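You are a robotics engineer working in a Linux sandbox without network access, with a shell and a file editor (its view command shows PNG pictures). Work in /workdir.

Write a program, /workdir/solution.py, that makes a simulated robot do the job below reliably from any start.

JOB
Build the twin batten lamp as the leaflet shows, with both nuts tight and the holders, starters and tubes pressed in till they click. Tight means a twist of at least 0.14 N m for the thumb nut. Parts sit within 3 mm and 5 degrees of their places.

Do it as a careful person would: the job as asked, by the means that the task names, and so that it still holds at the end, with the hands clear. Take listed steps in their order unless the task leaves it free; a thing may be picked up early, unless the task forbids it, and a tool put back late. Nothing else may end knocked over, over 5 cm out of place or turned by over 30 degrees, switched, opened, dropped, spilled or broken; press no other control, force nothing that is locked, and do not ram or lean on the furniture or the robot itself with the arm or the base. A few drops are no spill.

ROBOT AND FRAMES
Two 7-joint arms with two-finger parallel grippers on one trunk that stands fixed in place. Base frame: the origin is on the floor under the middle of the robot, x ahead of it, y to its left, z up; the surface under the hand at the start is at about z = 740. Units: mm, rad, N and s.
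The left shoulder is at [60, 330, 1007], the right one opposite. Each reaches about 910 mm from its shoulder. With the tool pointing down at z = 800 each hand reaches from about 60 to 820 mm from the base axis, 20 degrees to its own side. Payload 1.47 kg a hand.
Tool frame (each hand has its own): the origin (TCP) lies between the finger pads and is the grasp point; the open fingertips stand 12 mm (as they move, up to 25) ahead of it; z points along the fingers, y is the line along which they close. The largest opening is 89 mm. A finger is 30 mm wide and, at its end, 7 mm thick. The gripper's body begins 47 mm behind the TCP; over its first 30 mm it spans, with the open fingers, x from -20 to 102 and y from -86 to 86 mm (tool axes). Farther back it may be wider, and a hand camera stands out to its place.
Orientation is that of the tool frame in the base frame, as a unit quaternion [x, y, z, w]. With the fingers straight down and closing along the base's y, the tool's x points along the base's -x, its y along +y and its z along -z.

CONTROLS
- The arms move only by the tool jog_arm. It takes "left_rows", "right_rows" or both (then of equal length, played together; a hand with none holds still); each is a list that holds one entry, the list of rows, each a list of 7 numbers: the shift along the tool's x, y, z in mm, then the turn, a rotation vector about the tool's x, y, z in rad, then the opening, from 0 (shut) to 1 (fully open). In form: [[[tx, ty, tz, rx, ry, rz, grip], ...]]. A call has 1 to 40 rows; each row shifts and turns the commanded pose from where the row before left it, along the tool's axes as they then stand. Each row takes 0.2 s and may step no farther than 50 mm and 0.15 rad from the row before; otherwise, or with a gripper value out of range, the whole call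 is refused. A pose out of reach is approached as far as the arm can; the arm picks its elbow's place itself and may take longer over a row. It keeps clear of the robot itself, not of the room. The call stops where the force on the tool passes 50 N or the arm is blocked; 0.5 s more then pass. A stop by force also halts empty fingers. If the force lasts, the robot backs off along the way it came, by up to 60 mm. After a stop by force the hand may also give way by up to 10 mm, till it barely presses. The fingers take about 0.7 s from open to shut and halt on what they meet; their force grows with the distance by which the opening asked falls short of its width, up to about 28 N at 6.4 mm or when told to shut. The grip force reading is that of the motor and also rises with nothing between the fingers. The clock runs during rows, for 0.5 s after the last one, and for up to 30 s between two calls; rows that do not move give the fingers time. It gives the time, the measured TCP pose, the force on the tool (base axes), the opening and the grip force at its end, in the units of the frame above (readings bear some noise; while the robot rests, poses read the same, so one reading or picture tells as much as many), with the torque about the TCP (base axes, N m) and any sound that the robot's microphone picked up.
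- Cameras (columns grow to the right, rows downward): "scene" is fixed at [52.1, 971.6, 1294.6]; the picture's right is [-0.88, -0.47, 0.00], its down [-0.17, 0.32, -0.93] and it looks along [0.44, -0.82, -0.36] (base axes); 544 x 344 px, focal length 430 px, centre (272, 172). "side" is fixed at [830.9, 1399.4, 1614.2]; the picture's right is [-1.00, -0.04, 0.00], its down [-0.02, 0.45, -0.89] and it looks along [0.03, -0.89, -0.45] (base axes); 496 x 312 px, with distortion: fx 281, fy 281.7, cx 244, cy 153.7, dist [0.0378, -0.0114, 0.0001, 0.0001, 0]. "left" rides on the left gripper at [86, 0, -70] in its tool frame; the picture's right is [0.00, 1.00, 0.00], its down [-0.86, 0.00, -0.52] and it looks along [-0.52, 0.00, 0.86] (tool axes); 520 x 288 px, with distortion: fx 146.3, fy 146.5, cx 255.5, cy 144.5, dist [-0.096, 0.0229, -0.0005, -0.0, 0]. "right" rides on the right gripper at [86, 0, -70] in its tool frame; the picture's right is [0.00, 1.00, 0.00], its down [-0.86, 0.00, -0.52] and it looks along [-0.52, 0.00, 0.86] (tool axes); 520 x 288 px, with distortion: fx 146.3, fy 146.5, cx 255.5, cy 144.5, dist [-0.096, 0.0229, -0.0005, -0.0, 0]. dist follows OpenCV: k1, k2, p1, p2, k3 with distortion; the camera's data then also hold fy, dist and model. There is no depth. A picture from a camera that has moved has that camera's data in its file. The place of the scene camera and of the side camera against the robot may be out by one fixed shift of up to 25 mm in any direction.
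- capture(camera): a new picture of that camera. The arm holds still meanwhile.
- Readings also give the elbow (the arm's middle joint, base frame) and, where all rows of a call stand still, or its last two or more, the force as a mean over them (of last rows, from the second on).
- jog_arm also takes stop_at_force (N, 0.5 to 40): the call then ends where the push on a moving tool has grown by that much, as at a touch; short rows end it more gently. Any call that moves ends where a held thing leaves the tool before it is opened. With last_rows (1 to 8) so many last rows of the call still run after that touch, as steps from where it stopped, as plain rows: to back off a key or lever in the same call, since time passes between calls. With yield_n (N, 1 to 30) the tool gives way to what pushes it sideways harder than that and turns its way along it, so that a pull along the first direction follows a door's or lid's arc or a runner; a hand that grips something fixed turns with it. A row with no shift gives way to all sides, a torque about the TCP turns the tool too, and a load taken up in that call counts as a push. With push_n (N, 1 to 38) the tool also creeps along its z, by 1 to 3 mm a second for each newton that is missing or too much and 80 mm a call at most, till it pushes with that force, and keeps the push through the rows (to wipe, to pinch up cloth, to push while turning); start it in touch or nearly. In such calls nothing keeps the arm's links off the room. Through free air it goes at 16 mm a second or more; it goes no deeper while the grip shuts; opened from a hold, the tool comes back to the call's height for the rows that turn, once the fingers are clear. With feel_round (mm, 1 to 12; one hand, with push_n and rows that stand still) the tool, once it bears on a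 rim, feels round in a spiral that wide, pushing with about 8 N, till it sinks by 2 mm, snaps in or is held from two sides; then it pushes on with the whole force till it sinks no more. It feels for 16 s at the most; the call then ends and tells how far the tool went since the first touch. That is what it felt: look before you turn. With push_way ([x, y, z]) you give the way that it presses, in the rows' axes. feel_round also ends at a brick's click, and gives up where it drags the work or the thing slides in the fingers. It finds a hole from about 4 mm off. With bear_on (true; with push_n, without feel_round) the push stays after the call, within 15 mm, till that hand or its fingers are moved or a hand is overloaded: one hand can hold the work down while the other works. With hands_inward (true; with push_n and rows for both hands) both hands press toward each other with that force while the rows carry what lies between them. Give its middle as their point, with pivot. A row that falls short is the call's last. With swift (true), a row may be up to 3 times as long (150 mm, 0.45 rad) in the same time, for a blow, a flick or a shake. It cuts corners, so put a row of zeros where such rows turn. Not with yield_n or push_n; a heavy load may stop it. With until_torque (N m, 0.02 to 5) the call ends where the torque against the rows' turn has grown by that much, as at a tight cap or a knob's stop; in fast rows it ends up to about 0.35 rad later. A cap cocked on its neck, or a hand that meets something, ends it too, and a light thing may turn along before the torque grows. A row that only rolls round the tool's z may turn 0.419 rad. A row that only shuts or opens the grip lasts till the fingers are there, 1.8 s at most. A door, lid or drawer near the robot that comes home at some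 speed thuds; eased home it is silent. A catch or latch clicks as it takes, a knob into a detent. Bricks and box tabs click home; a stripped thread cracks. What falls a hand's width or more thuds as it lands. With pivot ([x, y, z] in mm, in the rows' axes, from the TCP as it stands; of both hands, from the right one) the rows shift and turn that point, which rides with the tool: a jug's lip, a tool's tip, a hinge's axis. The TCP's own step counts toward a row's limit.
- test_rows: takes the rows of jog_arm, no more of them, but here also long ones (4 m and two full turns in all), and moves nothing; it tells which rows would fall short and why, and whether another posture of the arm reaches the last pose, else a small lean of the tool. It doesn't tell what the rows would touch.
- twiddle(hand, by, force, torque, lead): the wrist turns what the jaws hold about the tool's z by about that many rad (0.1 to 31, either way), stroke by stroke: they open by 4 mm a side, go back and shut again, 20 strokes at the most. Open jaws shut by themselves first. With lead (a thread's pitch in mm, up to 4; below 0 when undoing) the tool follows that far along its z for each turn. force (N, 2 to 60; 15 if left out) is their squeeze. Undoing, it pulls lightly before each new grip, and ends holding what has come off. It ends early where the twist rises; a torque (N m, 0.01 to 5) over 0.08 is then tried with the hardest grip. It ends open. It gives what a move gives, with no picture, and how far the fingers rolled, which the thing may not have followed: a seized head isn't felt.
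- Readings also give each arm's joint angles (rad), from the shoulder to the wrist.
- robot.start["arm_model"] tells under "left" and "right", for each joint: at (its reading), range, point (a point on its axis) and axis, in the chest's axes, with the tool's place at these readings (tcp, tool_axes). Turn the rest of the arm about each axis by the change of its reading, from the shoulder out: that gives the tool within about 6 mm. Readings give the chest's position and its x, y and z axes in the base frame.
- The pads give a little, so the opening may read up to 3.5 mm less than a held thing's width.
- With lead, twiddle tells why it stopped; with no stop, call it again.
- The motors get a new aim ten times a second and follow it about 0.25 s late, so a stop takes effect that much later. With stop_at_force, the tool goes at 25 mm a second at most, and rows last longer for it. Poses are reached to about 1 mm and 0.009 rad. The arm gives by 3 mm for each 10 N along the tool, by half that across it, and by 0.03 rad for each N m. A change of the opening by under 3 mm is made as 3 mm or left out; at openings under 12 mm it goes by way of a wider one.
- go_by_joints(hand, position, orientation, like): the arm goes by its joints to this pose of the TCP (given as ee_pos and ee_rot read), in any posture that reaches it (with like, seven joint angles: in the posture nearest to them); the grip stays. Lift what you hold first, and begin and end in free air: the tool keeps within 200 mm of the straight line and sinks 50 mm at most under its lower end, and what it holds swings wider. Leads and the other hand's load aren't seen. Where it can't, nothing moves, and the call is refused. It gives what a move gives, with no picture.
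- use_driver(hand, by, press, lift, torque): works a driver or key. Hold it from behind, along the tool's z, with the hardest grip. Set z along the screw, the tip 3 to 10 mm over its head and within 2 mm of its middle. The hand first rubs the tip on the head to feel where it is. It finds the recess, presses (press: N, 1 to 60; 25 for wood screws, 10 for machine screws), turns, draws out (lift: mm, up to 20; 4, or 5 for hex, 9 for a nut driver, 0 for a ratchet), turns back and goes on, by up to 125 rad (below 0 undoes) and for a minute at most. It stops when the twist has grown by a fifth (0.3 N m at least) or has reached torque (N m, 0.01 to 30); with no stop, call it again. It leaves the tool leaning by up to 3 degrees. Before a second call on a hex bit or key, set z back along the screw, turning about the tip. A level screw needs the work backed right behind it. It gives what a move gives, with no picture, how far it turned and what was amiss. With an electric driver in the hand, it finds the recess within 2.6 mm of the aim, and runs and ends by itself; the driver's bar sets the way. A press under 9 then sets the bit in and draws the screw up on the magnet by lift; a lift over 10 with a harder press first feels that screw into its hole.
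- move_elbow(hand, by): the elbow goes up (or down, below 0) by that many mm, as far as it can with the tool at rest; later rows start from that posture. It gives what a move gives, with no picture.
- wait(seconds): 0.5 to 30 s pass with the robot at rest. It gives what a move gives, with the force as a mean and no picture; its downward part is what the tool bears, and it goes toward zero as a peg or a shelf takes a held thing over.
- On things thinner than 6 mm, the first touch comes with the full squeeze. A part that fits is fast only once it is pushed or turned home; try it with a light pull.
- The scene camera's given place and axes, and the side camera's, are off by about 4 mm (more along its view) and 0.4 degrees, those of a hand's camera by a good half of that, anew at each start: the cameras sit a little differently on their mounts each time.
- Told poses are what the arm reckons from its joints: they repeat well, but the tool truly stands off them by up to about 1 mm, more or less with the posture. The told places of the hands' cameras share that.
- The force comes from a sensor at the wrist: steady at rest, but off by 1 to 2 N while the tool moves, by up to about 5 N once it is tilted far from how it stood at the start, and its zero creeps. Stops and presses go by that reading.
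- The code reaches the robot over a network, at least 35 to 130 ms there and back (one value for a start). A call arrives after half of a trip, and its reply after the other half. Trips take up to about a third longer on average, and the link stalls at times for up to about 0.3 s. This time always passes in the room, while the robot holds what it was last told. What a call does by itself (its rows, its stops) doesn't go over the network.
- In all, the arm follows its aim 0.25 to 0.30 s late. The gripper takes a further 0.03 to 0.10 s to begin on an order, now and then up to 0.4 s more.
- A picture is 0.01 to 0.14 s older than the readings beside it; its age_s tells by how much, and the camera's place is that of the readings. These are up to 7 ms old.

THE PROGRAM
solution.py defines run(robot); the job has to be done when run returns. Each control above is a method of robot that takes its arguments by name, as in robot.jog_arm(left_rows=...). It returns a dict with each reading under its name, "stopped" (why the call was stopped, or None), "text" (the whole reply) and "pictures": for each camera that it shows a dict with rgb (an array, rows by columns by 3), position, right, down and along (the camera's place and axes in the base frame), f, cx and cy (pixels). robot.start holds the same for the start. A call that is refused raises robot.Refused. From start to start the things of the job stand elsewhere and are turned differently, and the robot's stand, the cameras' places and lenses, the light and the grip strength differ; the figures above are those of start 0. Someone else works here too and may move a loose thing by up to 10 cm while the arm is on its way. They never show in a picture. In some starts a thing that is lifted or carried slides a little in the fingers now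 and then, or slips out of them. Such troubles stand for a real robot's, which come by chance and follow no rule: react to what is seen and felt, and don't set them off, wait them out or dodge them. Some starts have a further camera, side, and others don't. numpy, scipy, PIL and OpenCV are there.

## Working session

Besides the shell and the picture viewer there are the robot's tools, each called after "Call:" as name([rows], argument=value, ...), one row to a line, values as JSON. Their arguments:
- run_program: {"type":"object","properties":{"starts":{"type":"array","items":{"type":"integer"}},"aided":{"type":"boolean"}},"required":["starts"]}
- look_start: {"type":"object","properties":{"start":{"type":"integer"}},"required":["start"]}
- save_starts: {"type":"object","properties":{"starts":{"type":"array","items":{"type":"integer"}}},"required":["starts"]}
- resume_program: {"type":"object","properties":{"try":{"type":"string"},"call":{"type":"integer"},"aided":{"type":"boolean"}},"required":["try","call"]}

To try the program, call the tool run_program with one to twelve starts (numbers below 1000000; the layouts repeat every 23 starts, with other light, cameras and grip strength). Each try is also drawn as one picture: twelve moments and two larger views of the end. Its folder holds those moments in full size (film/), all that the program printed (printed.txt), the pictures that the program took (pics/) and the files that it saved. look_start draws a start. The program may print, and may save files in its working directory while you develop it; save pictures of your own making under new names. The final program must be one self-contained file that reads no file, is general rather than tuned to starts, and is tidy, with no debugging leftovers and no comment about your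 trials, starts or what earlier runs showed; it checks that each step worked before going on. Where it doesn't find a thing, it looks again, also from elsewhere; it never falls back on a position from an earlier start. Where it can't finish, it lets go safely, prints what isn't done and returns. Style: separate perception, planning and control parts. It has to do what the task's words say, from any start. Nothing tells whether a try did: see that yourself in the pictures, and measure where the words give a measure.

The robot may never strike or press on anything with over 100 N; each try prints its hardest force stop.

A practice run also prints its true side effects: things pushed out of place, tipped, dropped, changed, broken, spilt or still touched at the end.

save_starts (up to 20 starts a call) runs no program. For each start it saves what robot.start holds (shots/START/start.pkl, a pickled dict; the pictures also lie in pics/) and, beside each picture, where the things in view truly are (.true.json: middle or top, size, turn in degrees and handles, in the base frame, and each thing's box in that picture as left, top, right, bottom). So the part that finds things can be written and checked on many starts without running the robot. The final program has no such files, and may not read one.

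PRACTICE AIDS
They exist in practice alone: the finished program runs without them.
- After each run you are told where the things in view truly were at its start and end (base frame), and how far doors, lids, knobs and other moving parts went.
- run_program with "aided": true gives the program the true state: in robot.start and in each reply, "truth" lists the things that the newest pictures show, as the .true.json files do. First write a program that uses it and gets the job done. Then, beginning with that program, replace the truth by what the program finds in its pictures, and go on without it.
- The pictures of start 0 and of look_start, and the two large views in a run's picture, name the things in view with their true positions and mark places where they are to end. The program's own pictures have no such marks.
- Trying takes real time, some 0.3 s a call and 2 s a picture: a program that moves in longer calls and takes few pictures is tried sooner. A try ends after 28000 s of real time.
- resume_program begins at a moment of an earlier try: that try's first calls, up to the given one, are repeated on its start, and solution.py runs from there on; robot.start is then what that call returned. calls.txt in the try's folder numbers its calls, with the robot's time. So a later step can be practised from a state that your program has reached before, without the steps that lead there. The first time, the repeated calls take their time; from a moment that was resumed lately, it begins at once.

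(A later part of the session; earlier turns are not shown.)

```bash
cd /workdir; cat src/a_geometry.py src/b_shapes.py src/c_kit.py
```

```text
import itertools
from dataclasses import dataclass, field, replace

import cv2
import numpy as np
from scipy import ndimage
from scipy.spatial import ConvexHull
from scipy.spatial.transform import Rotation

# ======================================================================================
# Geometry (mm and rad; a pose is a 4 x 4 matrix)
# ======================================================================================

X, Y, Z = np.eye(3)
HANDS = ("left", "right")
SIDE = {"left": 1.0, "right": -1.0}
OTHER = {"left": "right", "right": "left"}
rad = np.radians


def unit(v):
    v = np.asarray(v, float)
    return v / np.maximum(np.linalg.norm(v, axis=-1, keepdims=True), 1e-12)


def dot(a, b):
    return np.sum(a * b, axis=-1)


def turn(axis, angle):
    """Rotation matrix about a unit axis; an array of angles gives a stack of matrices."""
    k = np.array([[0, -axis[2], axis[1]], [axis[2], 0, -axis[0]], [-axis[1], axis[0], 0]])
    angle = np.asarray(angle, float)[..., None, None]
    return np.eye(3) + np.sin(angle) * k + (1 - np.cos(angle)) * (k @ k)


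def angle_about(axis, a, b):
    """The angle that turns a to b about an axis."""
    return np.arctan2(dot(np.cross(a, b), axis), dot(a, b) - dot(a, axis) * dot(b, axis))


def angle_between(a, b):
    return np.arccos(np.clip(dot(unit(a), unit(b)), -1, 1))


def axes_from(z, y):
    """Axes with the given z, and with y as near to the given one as it can be."""
    z = unit(z)
    y = unit(y - z * dot(z, y)[..., None])
    return np.stack([np.cross(y, z), y, z], axis=-1)


def pose(position=(0, 0, 0), axes=None):
    out = np.eye(4)
    out[:3, 3] = position
    if axes is not None:
        out[:3, :3] = axes
    return out


def inverse(t):
    return pose(-t[:3, :3].T @ t[:3, 3], t[:3, :3].T)


def apply(t, points):
    return np.asarray(points, float) @ t[:3, :3].T + t[:3, 3]


def shifted(t, by):
    return pose(t[:3, 3] + by, t[:3, :3])


def twist(six):
    """The pose given by a shift and a rotation vector."""
    return pose(six[:3], Rotation.from_rotvec(six[3:]).as_matrix())


def untwist(t):
    return np.r_[t[:3, 3], Rotation.from_matrix(t[:3, :3]).as_rotvec()]


def gap_between(a, b):
    """Distance and angle between two poses."""
    six = untwist(inverse(a) @ b)
    return np.linalg.norm(six[:3]), np.linalg.norm(six[3:])


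def pointing_down(yaw, lean=0.0):
    """Tool axes with the camera toward the heading yaw; lean > 0 lowers the camera."""
    return turn(Z, yaw) @ turn(Y, lean) @ np.diag([1.0, -1.0, -1.0])


class Solid:
    """A convex body; tone names the colour channel in which it stands out."""

    def __init__(self, corners, tone="pale"):
        self.corners, self.tone = np.asarray(corners, float), tone
        self.hull = ConvexHull(self.corners)
        self.planes = np.unique(self.hull.equations.round(6), axis=0)

    def edge_points(self, spacing):
        """Points along the edges, each with its tangent and the normals of both faces."""
        hull, out = self.hull, []
        for i, neighbours in enumerate(hull.neighbors):
            for k, j in enumerate(neighbours):
                first, second = hull.equations[[i, j], :3]
                if j > i and first @ second < 0.9999:
                    a, b = self.corners[np.delete(hull.simplices[i], k)]
                    count = max(1, round(np.linalg.norm(b - a) / spacing))
                    out += [(a + (b - a) * (n + 0.5) / count, unit(b - a), first, second)
                            for n in range(count)]
        return np.array(out)

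    def inner_points(self, depth):
        points = patch(*zip(self.corners.min(axis=0), self.corners.max(axis=0)))
        return points[np.all(points @ self.planes[:, :3].T + self.planes[:, 3] < -depth, axis=1)]

    def entry(self, eye, points):
        """Where the rays from the eye enter it (1 is at the points); inf if they miss."""
        rate = (points - eye) @ self.planes[:, :3].T + 1e-12
        at = -(self.planes[:, :3] @ eye + self.planes[:, 3]) / rate
        enter = np.where(rate < 0, at, 0).max(axis=1)
        leave = np.where(rate > 0, at, np.inf).min(axis=1)
        return np.where(enter < leave, enter, np.inf)


class Mark:
    """A convex patch or hole in a level face, darker or lighter than that face."""

    def __init__(self, corners, dark=True, tone="pale"):
        self.corners, self.dark, self.tone = np.asarray(corners, float), dark, tone

    def edge_points(self, spacing):
        out = []
        for a, b in zip(self.corners, np.roll(self.corners, -1, axis=0)):
            count = max(1, round(np.linalg.norm(b - a) / spacing))
            out += [(a + (b - a) * (n + 0.5) / count, unit(b - a), Z, Z) for n in range(count)]
        return np.array(out)


class Shape:
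    """What a thing looks like: convex bodies and the marks on them.

    A faceted thing shows the outline of its lit faces, since its sides sink into the shade.
    """

    def __init__(self, solids, marks=(), spacing=1.5, faceted=False):
        self.solids, self.marks, self.faceted = list(solids), list(marks), faceted
        self.corners = np.vstack([s.corners for s in self.solids])
        self.bulk = [s for s in self.solids if s.hull.volume > 500]    # all but the pins
        self.core = np.vstack([s.inner_points(2.5)[::7] for s in self.bulk])
        self.edges = [s.edge_points(spacing) for s in self.solids]
        self.skin = np.vstack([edges[::7, 0] for edges in self.edges])
        self.rims = [m.edge_points(1.5) for m in self.marks]

    def outline(self, eye, light):
        """The edges seen from the eye: points, the way to their darker side, and tones."""
        out = []
        for solid, edges in zip(self.solids, self.edges):
            point, tangent, normals = edges[:, 0], edges[:, 1], edges[:, 2:]
            shows = dot(normals, (eye - point)[:, None]) > 0
            if self.faceted and solid.tone == "pale" and light is not None:
                shows &= normals @ light > 0.25
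            rim = shows[:, 0] != shows[:, 1]
            beyond = normals[rim, shows[rim, 0].astype(int)]
            shown = normals[rim, shows[rim, 1].astype(int)]
            point, away = point[rim], unit(np.cross(tangent, eye - point))[rim]
            away *= np.sign(dot(away, beyond - shown * dot(beyond, shown)[:, None]))[:, None]
            behind = first_entry([s for s in self.solids if s is not solid], eye, point + 0.7 * away)
            free = np.isinf(behind) if solid in self.bulk else behind > 1    # pins show against the body
            out.append((point[free], away[free], np.full(free.sum(), solid.tone)))
        for mark, edges in zip(self.marks, self.rims):
            point, away = edges[:, 0], unit(np.cross(edges[:, 1], eye - edges[:, 0]))
            inward = np.sign(dot(away, mark.corners.mean(axis=0) - point))
            away *= (inward if mark.dark else -inward)[:, None]
            free = (first_entry(self.solids, eye, point + 0.2 * Z) > 1) & (unit(eye - point)[:, 2] > 0.3)
            free &= mark.tone != "pale" or light is None or light[2] > 0.45
            out.append((point[free], away[free], np.full(free.sum(), mark.tone)))
        return [np.concatenate(column) for column in zip(*out)]


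class Box:
    """An obstacle: the box between two corners that are given in the frame of a pose."""

    def __init__(self, place, low, high):
        self.half = np.subtract(high, low) / 2
        self.back = inverse(place @ pose(np.add(low, high) / 2))

    def distance(self, points):
        """Signed distance of each point from the box."""
        excess = np.abs(apply(self.back, points)) - self.half
        return np.linalg.norm(np.maximum(excess, 0), axis=-1) + np.minimum(excess.max(axis=-1), 0)


def first_entry(solids, eye, points):
    return np.min([np.full(len(points), np.inf)] + [s.entry(eye, points) for s in solids], axis=0)


def patch(xs, ys, zs):
    """A grid of points that fills the given ranges."""
    lines = [np.linspace(a, b, int((b - a) / 2.5) + 1) for a, b in (xs, ys, zs)]
    return np.array(list(itertools.product(*lines)))


def rectangle(half_x, half_y, z, x=0.0, y=0.0):
    return np.array([(x + i * half_x, y + j * half_y, z)
                     for i, j in ((1, 1), (-1, 1), (-1, -1), (1, -1))])


def circle(radius, z, x=0.0, y=0.0):
    count = int(np.clip(4 * radius, 12, 36))
    angle = np.arange(count) * 2 * np.pi / count
    return np.c_[x + radius * np.cos(angle), y + radius * np.sin(angle), np.full(count, z)]


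def block(half_x, half_y, low, high, tone="pale", x=0.0, y=0.0):
    return Solid(np.vstack([rectangle(half_x, half_y, z, x, y) for z in (low, high)]), tone)


def turned(profile, tone="pale", x=0.0, y=0.0):
    """A body of revolution about z from (radius, height) pairs."""
    return Solid(np.vstack([circle(radius, z, x, y) for radius, z in profile]), tone)


# ======================================================================================
# The kit and the hand. A part's frame has its z along the way in which it is fitted.
# The tray's frame lies in the middle of its top, with y along it and x toward the tubes.
# ======================================================================================

SLOT_X, SLOT_Y, SOCKET_Y, STUD_Y = 46.0, 153.0, 112.0, 54.0
STUD_TOP, FLANGE_TOP = 12.0, 3.0
BOARD_TOP, TABLE_TOP = -14.0, -28.0
LEAFLET = pose((225, 0, TABLE_TOP), turn(Y, rad(33)))
OPEN = 88.7


def holder_shape():
    tenon = Solid(np.vstack([rectangle(7, 4, 0), rectangle(7, 4, -7), rectangle(5.6, 2.6, -9)]))
    side = ((3.8, 23), (3.8, 34), (6.4, 38), (12, 38), (12, 23))
    prongs = [Solid([(s * x, y, z) for y in (-7, 7) for x, z in side]) for s in (1, -1)]
    tops = [Mark(rectangle(2.8, 7, 38, x=s * 9.2), dark=False) for s in (1, -1)]
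    contact = Mark(rectangle(3.7, 4.2, 24), dark=False, tone="brass")
    return Shape([block(12, 7, 0, 23.5), tenon] + prongs, tops + [contact], faceted=True)


def starter_shape():
    pins = [turned([(1.4, 0), (1.4, -6), (0.6, -8)], x=s * 6.35) for s in (1, -1)]
    top, line = Mark(circle(10, 34), dark=False), Mark(rectangle(8, 1.3, 34), tone="green")
    return Shape([turned([(10.5, 0), (10.5, 33), (9.5, 34)], "green")] + pins, [top, line])


def nut_shape():
    bore = Mark(circle(2.7, 38), tone="brass")
    return Shape([turned([(5.8, 0), (5.8, 26)], "brass"), turned([(10.8, 26), (10.8, 38)], "brass")], [bore])


def driver_shape():
    holes = [Mark(circle(3.2, FLANGE_TOP, y=s * STUD_Y)) for s in (1, -1)]
    label = Mark(rectangle(15, 31, 26), dark=False)
    case = Solid(np.vstack([rectangle(17.7, 34, z) for z in (1, 25)] + [rectangle(16.7, 33, 26)]), "blue")
    return Shape([block(18, 64, 0, FLANGE_TOP), case], holes + [label], spacing=2.5, faceted=True)


def tube_shape():
    pieces = [turned([(8, -133), (8, 133)])]
    for s in (1, -1):
        pieces += [turned([(7.5, s * 133), (7.5, s * 145)]), turned([(3, s * 145), (3, s * 157)], "brass")]
    return Shape([Solid(p.corners[:, [0, 2, 1]], p.tone) for p in pieces], spacing=3)


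def tray_shape():
    slots = [Mark(rectangle(7.4, 4.4, 0, i * SLOT_X, j * SLOT_Y)) for i in (1, -1) for j in (1, -1)]
    sockets = [Mark(circle(13.5, 0, y=j * SOCKET_Y)) for j in (1, -1)]
    return Shape([block(64, 172, BOARD_TOP, 0)], slots + sockets, spacing=5, faceted=True)


def tip_ahead(opening):
    """How far the fingertips stand ahead of the TCP; the fingers swing on 55 mm links."""
    return np.sqrt(55.0 ** 2 - ((opening - 18) / 2) ** 2) - 30.0


def hand_solids(opening):
    """The parts of the hand that its own camera sees, with a little to spare."""
    half, tip = opening / 2, tip_ahead(opening)
    out = [block(24, 60, -120, -40)]
    for s in (1, -1):
        out += [block(17, 4.5, tip - 42, tip + 1.5, y=s * (half + 3.2)),
                block(11, 5, tip - 45, tip - 4, y=s * (half + 10)),
                Solid(np.vstack([rectangle(18, 9, tip - 37, y=s * (half + 11)),
                                 rectangle(18, 17, tip - 60, y=s * (half + 19)),
                                 rectangle(18, 20, -90, y=s * 30)]))]
    return out


def hand_balls(opening):
    """Centres and radii of balls that cover the hand behind its fingers, with a margin."""
    half, tip = opening / 2, tip_ahead(opening)
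    balls = [(0, 0, -140, 50), (90, 0, -86, 30), (58, 0, -113, 20)]
    for s in (1, -1):
        balls += [(0, s * (half + 19), tip - 55, 18), (0, s * (half / 2 + 28), -62, 22),
                  (0, s * 22, -74, 34), (0, s * 18, -108, 45), (-38, s * 8, -104, 30)]
    balls = np.array(balls)
    return balls[:, :3], balls[:, 3]


def finger_points(opening):
    """Points on the surface of both fingers, which thicken from the tip backward."""
    half, tip, points = opening / 2, tip_ahead(opening), []
    for back in (0, 4, 8, 12, 17, 23, 30, 38):
        thick = np.interp(back, (0, 11, 58), (7, 14, 32))
        ring = [(x, thick) for x in np.linspace(-9, 9, 5)] + [(x, y) for x in (-15, 15) for y in (0, 7)]
        ring += [(x, y) for x in np.linspace(-12, 12, 7) for y in (0, 3.5) if back == 0]
        points += [(x, s * (half + y), tip - back) for x, y in ring for s in (1, -1)]
    return np.array(points)


@dataclass(eq=False)
class Pinch:
    """A way to hold a part: the closing line, the width and the spots that the pads can meet."""
    axis: np.ndarray
    width: float
    spots: np.ndarray
    share: float    # of the spots that have to lie between the pads
    cost: float = 0.0


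def end_pinch(side, skew):
    """Holds a holder from end to end, by its tenon and one prong, where its sides are barred."""
    axis = turn(Y, side * skew) @ Z
    ends = np.array([(-5.6, 0, -9), (12, 0, 38)] if skew else [(1, 0, -9), (8, 0, 38)]) * (side, 1, 1)
    width = (ends[1] - ends[0]) @ axis
    spots = np.vstack([end + patch((-2.5, 2.5), (-1.5, 1.5), (0, 0)) for end in ends])
    return Pinch(axis, width, spots, 1.0, 1.2 + 2 * skew)


@dataclass(eq=False)
class Kind:
    """A kind of part. It can rest with any of ups upward; the first is best for fitting it."""
    name: str
    shape: Shape
    colour: str
    seats: list
    ups: list
    pinches: list
    spin: np.ndarray = None    # the axis of a round part

    @property
    def middle(self):
        return (self.shape.corners.min(axis=0) + self.shape.corners.max(axis=0)) / 2

    @property
    def length(self):
        return np.ptp(self.shape.corners, axis=0).max()

    @property
    def vivid(self):
        """Whether its colour alone tells it from all else on the bench."""
        return self.colour in ("green", "brass")

    def sides(self, up, spins=(0, 90, 180, 270)):
        """The ways that can point up when it lies; those of a round part count from the given up."""
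        if self.spin is None:
            return turn(Z, rad(spins)) @ self.ups[0]
        return turn(self.spin, angle_about(self.spin, self.ups[0], up) + rad(spins)) @ self.ups[0]

    def level_frame(self, up):
        """A frame in its middle with z up and y along its length."""
        return pose(self.middle, axes_from(up, Z if abs(up[2]) < 0.9 else Y))

    def resting(self, up, yaw, spot):
        """Its pose on a level surface, with its middle over the spot."""
        axes = turn(Z, yaw) @ self.level_frame(up)[:3, :3].T
        lowest = ((self.shape.corners - self.middle) @ axes[2]).min()
        return pose(spot - lowest * Z - axes @ self.middle, axes)


@dataclass(eq=False)
class Part:
    kind: Kind
    pose: np.ndarray
    seat: tuple = None
    fast: bool = False       # it has clicked home, or is tight
    checked: bool = False    # and has been seen in its seat after that
    balks: int = 0           # how often it has failed to become fast

    @property
    def middle(self):
        return apply(self.pose, self.kind.middle)

    @property
    def cover(self):
        return self.kind.shape.solids, self.pose

    def boxes(self):
        return [Box(self.pose, s.corners.min(axis=0), s.corners.max(axis=0)) for s in self.kind.shape.solids]


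TRAY = tray_shape()
DRIVER = Kind("lamp driver", driver_shape(), "blue", [(0, 0, 0)], [Z],
              [Pinch(X, 36, patch((0, 0), (-14, 14), (8, 24)), 0.45)])
NUT = Kind("thumb nut", nut_shape(), "brass", [(0, s * STUD_Y, FLANGE_TOP) for s in (-1, 1)],
           [unit((0, 1, 0.18)), -Z, Z], [Pinch(X, 22, patch((0, 0), (-2.5, 2.5), (26, 37)), 0.8)], Z)
HOLDER = Kind("tube holder", holder_shape(), "cream",
              [(i * SLOT_X, j * SLOT_Y, 0) for j in (1, -1) for i in (1, -1)], [Y, X, -Z],
              [Pinch(X, 24, patch((0, 0), (-6, 6), (8, 36)), 0.28),
               Pinch(Y, 14, patch((-10, 10), (0, 0), (8, 36)), 0.28)]
              + [end_pinch(side, rad(skew)) for side in (1, -1) for skew in (0, 7, 14, 21, 28)])
STARTER = Kind("starter", starter_shape(), "green", [(0, s * SOCKET_Y, 0) for s in (1, -1)],
               [Y, -Z], [Pinch(X, 21, patch((0, 0), (-2.5, 2.5), (12, 32)), 0.5)], Z)
TUBE = Kind("light tube", tube_shape(), "white", [(s * SLOT_X, 0, 27) for s in (1, -1)],
            [Z], [Pinch(X, 16, patch((0, 0), (y - 12, y + 12), (-2.5, 2.5)), 0.7, abs(abs(y) - 50) / 25)
                  for y in (-83, -50, 0, 50, 83)], Y)


@dataclass(eq=False)
class Scene:
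    """What is known of the bench: the tray, the kit board round it, and the parts."""
    tray: np.ndarray
    board: np.ndarray    # the pose that the tray has in the middle of its cradle
    loose: list = field(default_factory=list)
    fitted: list = field(default_factory=list)
    failed: list = field(default_factory=list)    # tool poses of the grasps that came to nothing

    def free_seats(self, kind):
        return [seat for seat in kind.seats if not any(p.kind is kind and p.seat == seat for p in self.fitted)]

    def missing(self, kind):
        return len(self.free_seats(kind)) - sum(part.kind is kind for part in self.loose)

    def things(self, without=None):
        """Boxes round the racks, tube stands, cradle, tray, studs, leaflet and parts."""
        on_board = [((-62, -386, -60), (-30, -214, -2)), ((10, -325, -60), (46, -235, -2)),
                    ((-72, -12, -60), (72, 12, -4)), ((-12, -180, -60), (12, 180, -4))]
        on_board += [((107, y - 6, -60), (191, y + 6, 2)) for y in (-90, 90)]
        on_board += [((x - 15, y - 15, -60), (x + 15, y + 15, -4)) for x in (-57, 57) for y in (-165, 165)]
        on_tray = [((-64, -172, -60), (64, 172, 0))]
        on_tray += [((-3, y - 3, 0), (3, y + 3, STUD_TOP)) for y in (-STUD_Y, STUD_Y)]
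        return ([Box(self.board, *b) for b in on_board] + [Box(self.tray, *b) for b in on_tray]
                + [Box(self.board @ LEAFLET, (0, -280, 0), (150, 280, 325))]
                + [box for part in self.loose + self.fitted if part is not without for box in part.boxes()])

    def boxes(self, without=None):
        """Everything that is in the way: the table, the board and the things on them."""
        return [Box(self.board, (-2000, -2000, -500), (2000, 2000, TABLE_TOP)),
                Box(self.board, (-110, -430, -60), (220, 430, BOARD_TOP))] + self.things(without)

    def ground(self, points):
        """The height of the table, board or tray under each point."""
        x, y, _ = np.moveaxis(apply(inverse(self.board), points), -1, 0)
        level = np.where((-110 < x) & (x < 220) & (np.abs(y) < 430), BOARD_TOP, TABLE_TOP)
        return self.board[2, 3] + np.where((np.abs(x) < 64) & (np.abs(y) < 172), 0, level)

    def over_tray(self, point, margin=12):
        return bool(np.all(np.abs(apply(inverse(self.tray), point)[:2]) < np.add((64, 172), margin)))

    def on_bench(self, point):
        """Whether a point is over the table, before the leaflet, and not too near the robot's trunk."""
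        x, y, _ = apply(inverse(self.board), point)
        return -350 < x < 300 and abs(y) < 630 and np.linalg.norm(point[:2]) > 270

    def covers(self, without=None, on_tray=False):
        """The known things that can hide a part or be taken for one."""
        covers = [part.cover for part in self.loose + self.fitted if part is not without]
        covers += [] if on_tray else [([block(66, 174, BOARD_TOP, 0)], self.tray)]
        return covers + [([block(5, 260, -10, 340)], self.board @ LEAFLET)]

    def count_as_loose(self, part):
        self.fitted.remove(part)
        self.loose.append(Part(part.kind, part.pose))

    def move_to(self, tray):
        """Takes the tray, with the board under it and all that is fitted to it, to a new pose."""
        for part in self.fitted:
            part.pose = tray @ inverse(self.tray) @ part.pose
        self.tray = self.board = tray
```

```bash
cd /workdir; cat src/d1_vision.py src/d2_find.py
```

```text
# ======================================================================================
# Perception: pictures, and fitting known shapes to their edges
# ======================================================================================

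EDGE_BLOOM = 0.15   # px by which blur pushes an edge toward its darker side
CONTRASTS = np.float32([[0.2, 0.2, 0.2], [0.7, 0.7, -1.4]]).T    # from red, green and blue to lightness and warmth


def ramp(value, at_zero, at_one):
    return np.clip((value - at_zero) / (at_one - at_zero), 0, 1)


def patches(image, strong, weak):
    """A mask of the convex hulls of all regions that are weak throughout and strong somewhere."""
    regions = ndimage.binary_propagation(image > strong, np.ones((3, 3)), image > weak)
    mask = np.zeros(image.shape, np.uint8)
    for contour in cv2.findContours(np.uint8(regions), cv2.RETR_EXTERNAL, cv2.CHAIN_APPROX_SIMPLE)[0]:
        cv2.fillConvexPoly(mask, cv2.convexHull(contour), 1)
    return mask


class Camera:
    """A hand camera: its place on the tool, its lens data and its colour cast."""

    def __init__(self, picture, tool):
        told = pose(picture["position"], axes_from(picture["along"], np.array(picture["down"])))
        self.mount = inverse(tool) @ told
        self.focal = np.array([picture["f"], picture.get("fy", picture["f"])])
        self.centre = np.array([picture["cx"], picture["cy"]]) - 0.5
        self.distortion = np.array(picture.get("dist", np.zeros(5)), float)
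        self.white = np.ones(3)

    def pixels(self, points):
        """Picture places of points that are given in the camera's frame."""
        x, y = (points[:, :2] / np.maximum(points[:, 2:], 1.0)).T
        k1, k2, p1, p2, k3 = self.distortion
        r2 = np.minimum(x * x + y * y, 6.0)
        gain = 1 + r2 * (k1 + r2 * (k2 + r2 * k3)) + np.clip(2 * (p1 * y + p2 * x), -0.05, 0.05)
        return np.c_[x * gain + p2 * r2, y * gain + p1 * r2] * self.focal + self.centre


class View:
    """One picture of a hand camera, with the tool's pose at that moment."""

    def __init__(self, rgb, camera, tool, opening):
        self.rgb, self.camera, self.tool, self.opening = np.float32(rgb), camera, tool, opening
        self.hand = hand_solids(opening)
        r, g, b = self.rgb.transpose(2, 0, 1)
        self.tones = {"pale": np.minimum(r, b), "green": g - (r + b) / 2,
                      "brass": (r + g) / 2 - b, "blue": b - (r + g) / 2}

    @property
    def eye(self):
        return self.tool @ self.camera.mount

    def pixels(self, points):
        return self.camera.pixels(apply(inverse(self.eye), points))

    def likeness(self, colour, on_tray=False):
        """How much each pixel looks like a part of that colour, from 0 to 1.

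        On the white tray a pale part is told by less: its blue case, its tint or its shading.
        """
        r, g, b = np.log(self.rgb / self.camera.white + 4).transpose(2, 0, 1)
        if colour == "green":
            return ramp(g - b, 0.17, 0.3) * ramp(g - r, 0.15, 0.35)
        if colour == "brass":
            return ramp(2 * g - r - b, 0.17, 0.3) * ramp(r - b, 0.25, 0.45)
        pale = ramp(r - b, 0.32, 0.2) * ramp(r - b, -0.18, -0.09) * ramp(g - r, 0.16, 0.06) * ramp(g, 3.9, 4.3)
        pale = np.maximum(pale, ramp(self.tones["pale"], 225, 240))    # highlights lose their colour
        if not on_tray:
            return np.maximum(pale, ramp(b - g, -0.02, 0.08) * ramp(b, 3.7, 4.2)) if colour == "blue" else pale
        if colour == "blue":
            return patches(b - np.maximum(r, g), 0.25, 0.07)
        if colour == "cream":
            return ramp(r - b, 0.04, 0.09) * ramp(r - b, 0.4, 0.3) * ramp(g - r, 0.16, 0.06)
        return pale * ramp(g - ndimage.grey_opening(ndimage.gaussian_filter(g, 0.7), 17), 0.02, 0.08)

    def shows(self, points, covers=()):
        """Which points are in the picture, and hidden by neither the hand nor the covers."""
        pixels = self.pixels(points)
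        seen = ((pixels > 2) & (pixels < np.array(self.rgb.shape[1::-1]) - 3)).all(axis=1)
        for solids, place in [(self.hand, self.tool), *covers]:
            back = inverse(place)
            seen[seen] = first_entry(solids, apply(back, self.eye[:3, 3]), apply(back, points[seen])) > 1
        return seen


def sample(image, pixels):
    pixels = np.float32(pixels)
    return cv2.remap(np.float32(image), pixels[..., 0], pixels[..., 1], cv2.INTER_CUBIC,
                     borderMode=cv2.BORDER_REPLICATE)


def find_edges(view, shape, place, reach, covers=(), any_contrast=False):
    """Matches the shape's outline with picture edges up to reach px away.

    A part stands out by its tone; against a ground of its own colour, any contrast has to do.
    Gives the model points, their matches, the outline's normals and the matches' weights.
    """
    points, away, tones = shape.outline(apply(inverse(place), view.eye[:3, 3]), None if any_contrast else place[2, :3])
    seen = np.all([view.shows(apply(place, points + d * away), covers) for d in (-1, 1)], axis=0)
    points, away, tones = points[seen], away[seen], tones[seen]
    pixels = view.pixels(apply(place, points))
    sight = unit(points - apply(inverse(place), view.eye[:3, 3]))
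    along = view.pixels(apply(place, points + 0.1 * np.cross(away, sight))) - pixels
    normals = unit(np.c_[along[:, 1], -along[:, 0]])
    normals *= np.sign(dot(normals, view.pixels(apply(place, points + 0.1 * away)) - pixels))[:, None]
    steps = np.arange(-reach - 1, reach + 1.01, 0.25)
    slope = np.zeros((len(points), len(steps)))
    for tone in set(tones):
        line = pixels[tones == tone, None] + normals[tones == tone, None] * steps[:, None]
        profiles = sample(view.rgb @ CONTRASTS if any_contrast else view.tones[tone], line)
        fall = -4 * ndimage.gaussian_filter1d(profiles, 2.4, axis=1, order=1, mode="nearest")
        slope[tones == tone] = np.linalg.norm(fall, axis=-1) if any_contrast else fall
    inner = slope[:, 1:-1]
    peaks = inner * ((inner >= slope[:, 2:]) & (inner > slope[:, :-2]))
    rows, best = np.arange(len(points)), np.argmax(peaks * np.exp(-0.5 * (steps[1:-1] / reach) ** 2), axis=1)
    before, at, after = (slope[rows, best + k] for k in range(3))
    offset = steps[best + 1] + 0.125 * np.clip((before - after) / (before - 2 * at + after - 1e-9), -2, 2)
    offset -= EDGE_BLOOM * (tones == "pale") * (not any_contrast)
    return points, pixels + normals * offset[:, None], normals, np.clip((peaks[rows, best] - 2) / 8, 0, 1)


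def solve(misfit, weights, x, spread, reach):
    """One robust Gauss-Newton step; x is drawn toward zero according to its spread."""
    residual = misfit(x)
    slopes = np.array([(misfit(x + 1e-4 * e) - residual) / 1e-4 for e in np.eye(len(x))]).T
    prior, step = np.diag(1 / np.square(spread)), np.zeros(len(x))
    for scale in (0.8, 0.6, 0.45, 0.35, 0.3):
        w = weights / (1 + ((residual + slopes @ step) / (scale * reach)) ** 2) ** 2
        step = -np.linalg.solve(slopes.T @ (w[:, None] * slopes) + prior, slopes.T @ (w * residual) + prior @ x)
    return x + step


def fit(shape, views, guess, spread, reaches=(6, 4, 3, 2, 2), covers=(), any_contrast=False, about=pose()):
    """Refines a pose; spread tells how far it may be out, in a frame (about) that rides on it.

    Gives the pose and the share of its outline that the pictures bear out.
    """
    x = np.zeros(6)

    def place(x):
        return guess @ about @ twist(x) @ inverse(about)

    def misfit(x):
        at = place(x)
        return np.concatenate([dot(view.pixels(apply(at, points)) - found, normals)
                               for view, (points, found, normals, _) in zip(views, matches)])

    for reach in reaches:
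        matches = [find_edges(view, shape, place(x), reach, covers, any_contrast) for view in views]
        weights = np.concatenate([match[3] for match in matches])
        x = solve(misfit, weights, x, spread, reach)
    return place(x), np.sum(weights * np.exp(-(misfit(x) / 0.9) ** 2)) / max(len(weights), 20)


def calibrate(camera, views, tray):
    """Sets a camera's mount, lens and cast from several views of the tray; gives the tray's pose."""
    mount, focal, centre = camera.mount, camera.focal, camera.centre
    spread = [20, 20, 20, 1e-5, 1e-5, 0.2] + [2, 2, 2, 0.004, 0.004, 0.004] + [0.002, 0.4, 0.4]
    x = np.zeros(len(spread))

    def place(x):
        camera.mount = mount @ twist(x[6:12])
        camera.focal, camera.centre = focal * (1 + x[12]), centre + x[13:]
        return tray @ twist(x[:6])

    def misfit(x):
        at = place(x)
        return np.concatenate([dot(view.pixels(apply(at, points)) - found, normals)
                               for view, (points, found, normals, _) in zip(views, matches)])

    for reach in (6, 4, 2, 2):
        matches = [find_edges(view, TRAY, place(x), reach) for view in views]
        x = solve(misfit, np.concatenate([match[3] for match in matches]), x, spread, reach)
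    top = apply(place(x), patch((-50, 50), (-140, 140), (0, 0))[::7])
    white = np.median(np.vstack([sample(v.rgb, v.pixels(top)[None])[0, v.shows(top)] for v in views]), axis=0)
    camera.white = white / white.mean()
    return place(x)


# ======================================================================================
# Perception: finding the tray and the parts
# ======================================================================================


def ranked(results):
    """Pairs of a pose and its score, the best first."""
    return sorted(results, key=lambda result: -result[1])


def level_grid(centre, half, cell):
    """A square grid of points at the centre's height; rows go along x, columns along y."""
    line = np.arange(-half, half + 1, cell)
    return centre + line[:, None, None] * X + line[None, :, None] * Y


def laid_flat(view, image, grid):
    """The image as it falls on a grid of points; zero where the camera does not see them."""
    pixels = np.float32(view.pixels(grid.reshape(-1, 3)).reshape(*grid.shape[:2], 2))
    return cv2.remap(np.float32(image), pixels[..., 0], pixels[..., 1], cv2.INTER_LINEAR)


def find_tray(view, height):
    """The tray's pose and the share of its outline that is borne out: white, edged by the mat."""
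    cell, grid = 4, level_grid(np.r_[view.eye[:2, 3], height], 560, 4)
    r, g, b = view.rgb.transpose(2, 0, 1) + 8
    white = (b > 0.8 * r) & (r > 0.82 * g) & (g > 0.55 * np.percentile(g, 95))
    white, mat = laid_flat(view, white, grid), laid_flat(view, (r < 0.85 * g) & ~white, grid)
    guesses = []
    for yaw in rad(np.arange(-88, 92, 4)):
        x, y, _ = np.abs(level_grid(np.zeros(3), 220, cell) @ turn(Z, yaw)).transpose(2, 0, 1)
        inside, ring = (x < 64) & (y < 172), (x < 100) & (y < 208) & ((x > 72) | (y > 180))
        score = sum(cv2.filter2D(image, -1, np.float32(mask / mask.sum()), borderType=cv2.BORDER_CONSTANT)
                    for image, mask in ((white, inside), (mat, ring)))
        guesses.append((pose(grid[np.unravel_index(score.argmax(), score.shape)], turn(Z, yaw)), score.max()))
    return ranked(fit(TRAY, [view], guess, (30, 30, 20, 1e-5, 1e-5, 0.2), (8, 6, 4, 3, 2))
                  for guess, _ in ranked(guesses)[:3])[0]


def follow_tray(above, views, scene):
    """The tray's present pose and how well the views bear it out; one of them is from above it."""
    covers, found = [part.cover for part in scene.fitted], find_tray(above, scene.tray[2, 3])[0]
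    return ranked(fit(TRAY, views, guess, (10, 10, 1e-3, 1e-5, 1e-5, 0.1), covers=covers)
                  for guess in (scene.tray, shifted(found, (scene.tray - found)[2, 3] * Z)))[0]


def colour_map(kind, views, grid, covers, on_tray):
    """For each grid point, from -1 to 1, whether the views show the kind's colour there."""
    total, weights = np.zeros((2, *grid.shape[:2]), np.float32)
    coarse = grid[::2, ::2]
    for view in views:
        sight = (coarse - view.eye[:3, 3]).reshape(-1, 3)
        weight = ramp(-unit(sight)[:, 2], 0.45, 1.0) ** 4
        weight[weight > 0] *= view.shows(view.eye[:3, 3] + 2 * sight[weight > 0], covers)
        weight = cv2.resize(np.float32(weight.reshape(coarse.shape[:2])), grid.shape[1::-1])
        total += weight * (2 * laid_flat(view, view.likeness(kind.colour, on_tray), grid) - 1)
        weights += weight
    return (total - 0.001) / (weights + 0.003)


def stencil(kind, place, cell):
    """Weights that are positive under a part and negative round it."""
    half = int((kind.length / 2 + 12) / cell)
    inside = np.zeros((2 * half + 1, 2 * half + 1), np.uint8)
    for solid in kind.shape.bulk:
        corners = np.int32(16 * (apply(place, solid.corners)[:, 1::-1] / cell + half))
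        cv2.fillConvexPoly(inside, cv2.convexHull(corners), 1, shift=4)
    ring = (ndimage.distance_transform_edt(inside == 0) <= 5 / cell) & (inside == 0)
    return np.float32(0.55 * inside / inside.sum() - 0.45 * ring / ring.sum())


def stances(kind):
    """The ups and yaws in which a part can rest; a round one that stands on end has no yaw."""
    yaws = rad(np.arange(0, 180, 3) if kind is TUBE else np.arange(0, 360, 15))
    return [(up, yaw) for up in kind.ups for yaw in yaws if yaw == 0 or kind.spin is None or abs(up @ kind.spin) < 0.9]


def guess_poses(kind, views, scene, centre, half, cell, covers, on_tray):
    """Resting poses that the colours round the centre suggest, the likeliest first."""
    grid = level_grid(centre, half, cell)
    grid[..., 2] = ndimage.uniform_filter(scene.ground(grid), int(30 / cell))
    colours = colour_map(kind, views, grid + 12 * Z, covers, on_tray)
    guesses = []
    for up, yaw in stances(kind):
        score = cv2.filter2D(colours, -1, stencil(kind, kind.resting(up, yaw, np.zeros(3)), cell))
        peaks = (score >= cv2.dilate(score, np.ones((9, 9)))) & (score > 0.2)
        for at in sorted(zip(*np.nonzero(peaks)), key=lambda at: -score[at])[:10]:
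            guesses.append((kind.resting(up, yaw, grid[at]), score[at]))
    return [place for place, _ in ranked(guesses)]


def distinct(kind, places, distance, angle):
    """Drops each pose that lies that near to an earlier one."""
    kept = []
    for place in places:
        middle = apply(place, kind.middle)
        if not any(np.linalg.norm(middle - apply(other, kind.middle)) < distance
                   and gap_between(place, other)[1] <= angle for other in kept):
            kept.append(place)
    return kept


def spot_parts(kind, views, scene, on_tray):
    """Parts of this kind that the views suggest, on the tray or else round it; the likeliest first."""
    guesses = guess_poses(kind, views, scene, scene.board[:3, 3], 360 if on_tray else 630, 3,
                          scene.covers(on_tray=on_tray), on_tray)
    parts = [Part(kind, place) for place in distinct(kind, guesses, 22, np.pi)]
    if kind is TUBE:    # one that falls between the holders comes to rest in them
        parts = [Part(kind, scene.tray @ pose(seat)) for seat in scene.free_seats(kind) if on_tray] + parts
    return [part for part in parts if (scene.over_tray if on_tray else scene.on_bench)(part.middle)]


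def colour_share(colour, views, points, covers, on_tray):
    """The share of the points that show in that colour, where no known thing can lend it to them."""
    shares = np.concatenate([sample(view.likeness(colour, on_tray), view.pixels(points)[None])
                             [0, view.shows(2 * points - view.eye[:3, 3], covers)] for view in views])
    return shares.sum() / max(len(shares), 0.8 * len(points))


def supported(kind, place, boxes):
    """Whether a part in that pose lies on other things, and not within them."""
    sunk = np.min([box.distance(apply(place, kind.shape.core) + 4 * Z) for box in boxes], axis=0) < -1
    return sunk.mean() < 0.2 and min(box.distance(apply(place, kind.shape.skin)).min() for box in boxes) < 9


def tipped(kind, place):
    """The poses that a part takes if one of its ends or sides comes to lie on something."""
    level = kind.level_frame(place[2, :3])
    axes = [] if kind is TUBE else [X, Y] if kind.spin is None else [X]
    return [place @ level @ pose(4 * Z, turn(axis, angle)) @ inverse(level)
            for axis in axes for angle in rad([-40, -20, -7, 7, 20, 40])]


def lookalikes(kind, views, place):
    """The poses that a part's outline hardly tells from the given one, since only its pins differ."""
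    if kind is STARTER:
        return [end @ pose(axes=turn(Z, spin)) for end in (place, place @ pose((0, 0, 34), turn(Y, np.pi)))
                for spin in rad(np.arange(0, 180, 30))]
    if kind is TUBE:
        slides, pins = np.arange(-36, 37, 2), np.r_[-156:-146, 147:157]
        points = apply(place, np.outer(slides[:, None] + pins, Y))
        brass = sum(sample(view.likeness("brass"), view.pixels(points)[None]) for view in views)
        return [place @ pose(slides[np.argmax(brass.reshape(len(slides), -1).sum(axis=1))] * Y)]
    return []


def settled(kind, views, place, scene, **manner):
    """Makes a part rest on the level surface on which it is seen to lie nearly."""
    up, ground = place[2, :3], scene.ground(apply(place, kind.shape.corners))
    side = max([*kind.sides(up), *kind.ups], key=lambda side: side @ up)
    if np.ptp(ground) > 0 or angle_between(side, up) * kind.length > 6.5:
        return place
    place = place @ pose(kind.middle) @ twist(np.r_[0, 0, 0, np.cross(side, up)]) @ pose(-kind.middle)
    place, _ = fit(kind.shape, views, place, (3, 3, 3, 1e-4, 0.2 if kind is STARTER else 1e-4, 0.1), (3, 2, 2),
                   about=kind.level_frame(side), **manner)
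    gap = np.min(apply(place, kind.shape.corners)[:, 2] - ground)
    sight = apply(place, kind.middle) - np.mean([view.eye[:3, 3] for view in views], axis=0)
    return shifted(place, -0.8 * gap * sight / sight[2]) if -7.5 < gap < 4.5 else place


def locate(part, views, scene, on_tray, within=30):
    """The pose in which the views show a part near its last known place, and how well they bear it out."""
    kind, covers, boxes = part.kind, scene.covers(part, on_tray), scene.boxes(part)
    manner = {"covers": covers, "any_contrast": on_tray}

    def refined(guess):
        about = pose(kind.middle)
        place, _ = fit(kind.shape, views, guess, (6, 6, 6, 0.1, 0.1, 0.1), (6, 4, 3), about=about, **manner)
        return fit(kind.shape, views, place, (4, 4, 4, 0.2, 0.2, 0.2), (3, 3, 2, 2), about=about, **manner)

    def sound(place):
        points = apply(place, kind.shape.core)
        return supported(kind, place, boxes) and colour_share(kind.colour, views, points, covers, on_tray) > 0.5

    guesses = guess_poses(kind, views, scene, part.middle, within + kind.length / 2 + 10, 1.5, covers, on_tray)
    guesses = [guess for guess in guesses if np.linalg.norm((apply(guess, kind.middle) - part.middle)[:2]) < within]
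    fits = ranked(map(refined, distinct(kind, [part.pose] + guesses[:150], 6, 0.5)[:12]))
    for count in (3, 1):
        for place in distinct(kind, [place for place, score in fits if score > 0.15], 3, 0.2)[:count]:
            fits = ranked([*fits, *map(refined, tipped(kind, place))])
    best = next((result for result in fits if sound(result[0])), None)
    if best is None:
        return None, 0.0
    place, score = ranked([best, *map(refined, lookalikes(kind, views, best[0]))])[0]
    return settled(kind, views, place, scene, **manner), score


def gauge(kind, view, hold):
    """The tool's pose in the frame of the part that it holds over the tray, and how well that is seen."""
    guess = view.tool @ inverse(hold)
    pads = pose(apply(hold, 18 * Z), axes_from(guess[2, :3], hold[:3, 1]))
    spread = (2, 0.5, 0.6, 0.012, 0.025, 1.0 if kind is STARTER else 0.04)
    spins = np.arange(-6, 6) * np.pi / 12 if kind is STARTER else [0]
    fits = []
    for slide, tilt, spin in itertools.product((0, -5, 5), (0, -0.1, 0.1, -0.22, 0.22), spins):
        moved = pads @ pose(slide * X, turn(Y, tilt)) @ inverse(pads) @ pose(axes=turn(Z, spin))
        place, score = fit(kind.shape, [view], guess @ moved, spread, (3, 3, 2, 2), any_contrast=True,
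                           about=pose(axes=turn(Z, -spin)) @ pads)
        fits.append((place, score - 0.01 * abs(slide) - 0.4 * abs(tilt)))
    place, score = ranked(fits)[0]
    return inverse(place) @ view.tool, score


def glimpse(part, view, scene):
    """A loose part's pose as the hand sees it on coming at it, and how well the view bears that out."""
    level = pose(part.kind.middle, part.pose[:3, :3].T)
    for any_contrast in (False, True):
        place, score = fit(part.kind.shape, [view], part.pose, (1.5, 1.5, 0.2, 0.01, 0.01, 0.03), (4, 3, 2),
                           scene.covers(part), any_contrast, level)
        if score > 0.45:
            break
    return place, score


def seated_score(part, views, covers):
    """How well the views bear out that a part stands in its seat."""
    return fit(part.kind.shape, views, part.pose, (1.5, 1.5, 3, 0.02, 0.02, 0.02), (4, 3, 2, 2), covers, True)[1]
```

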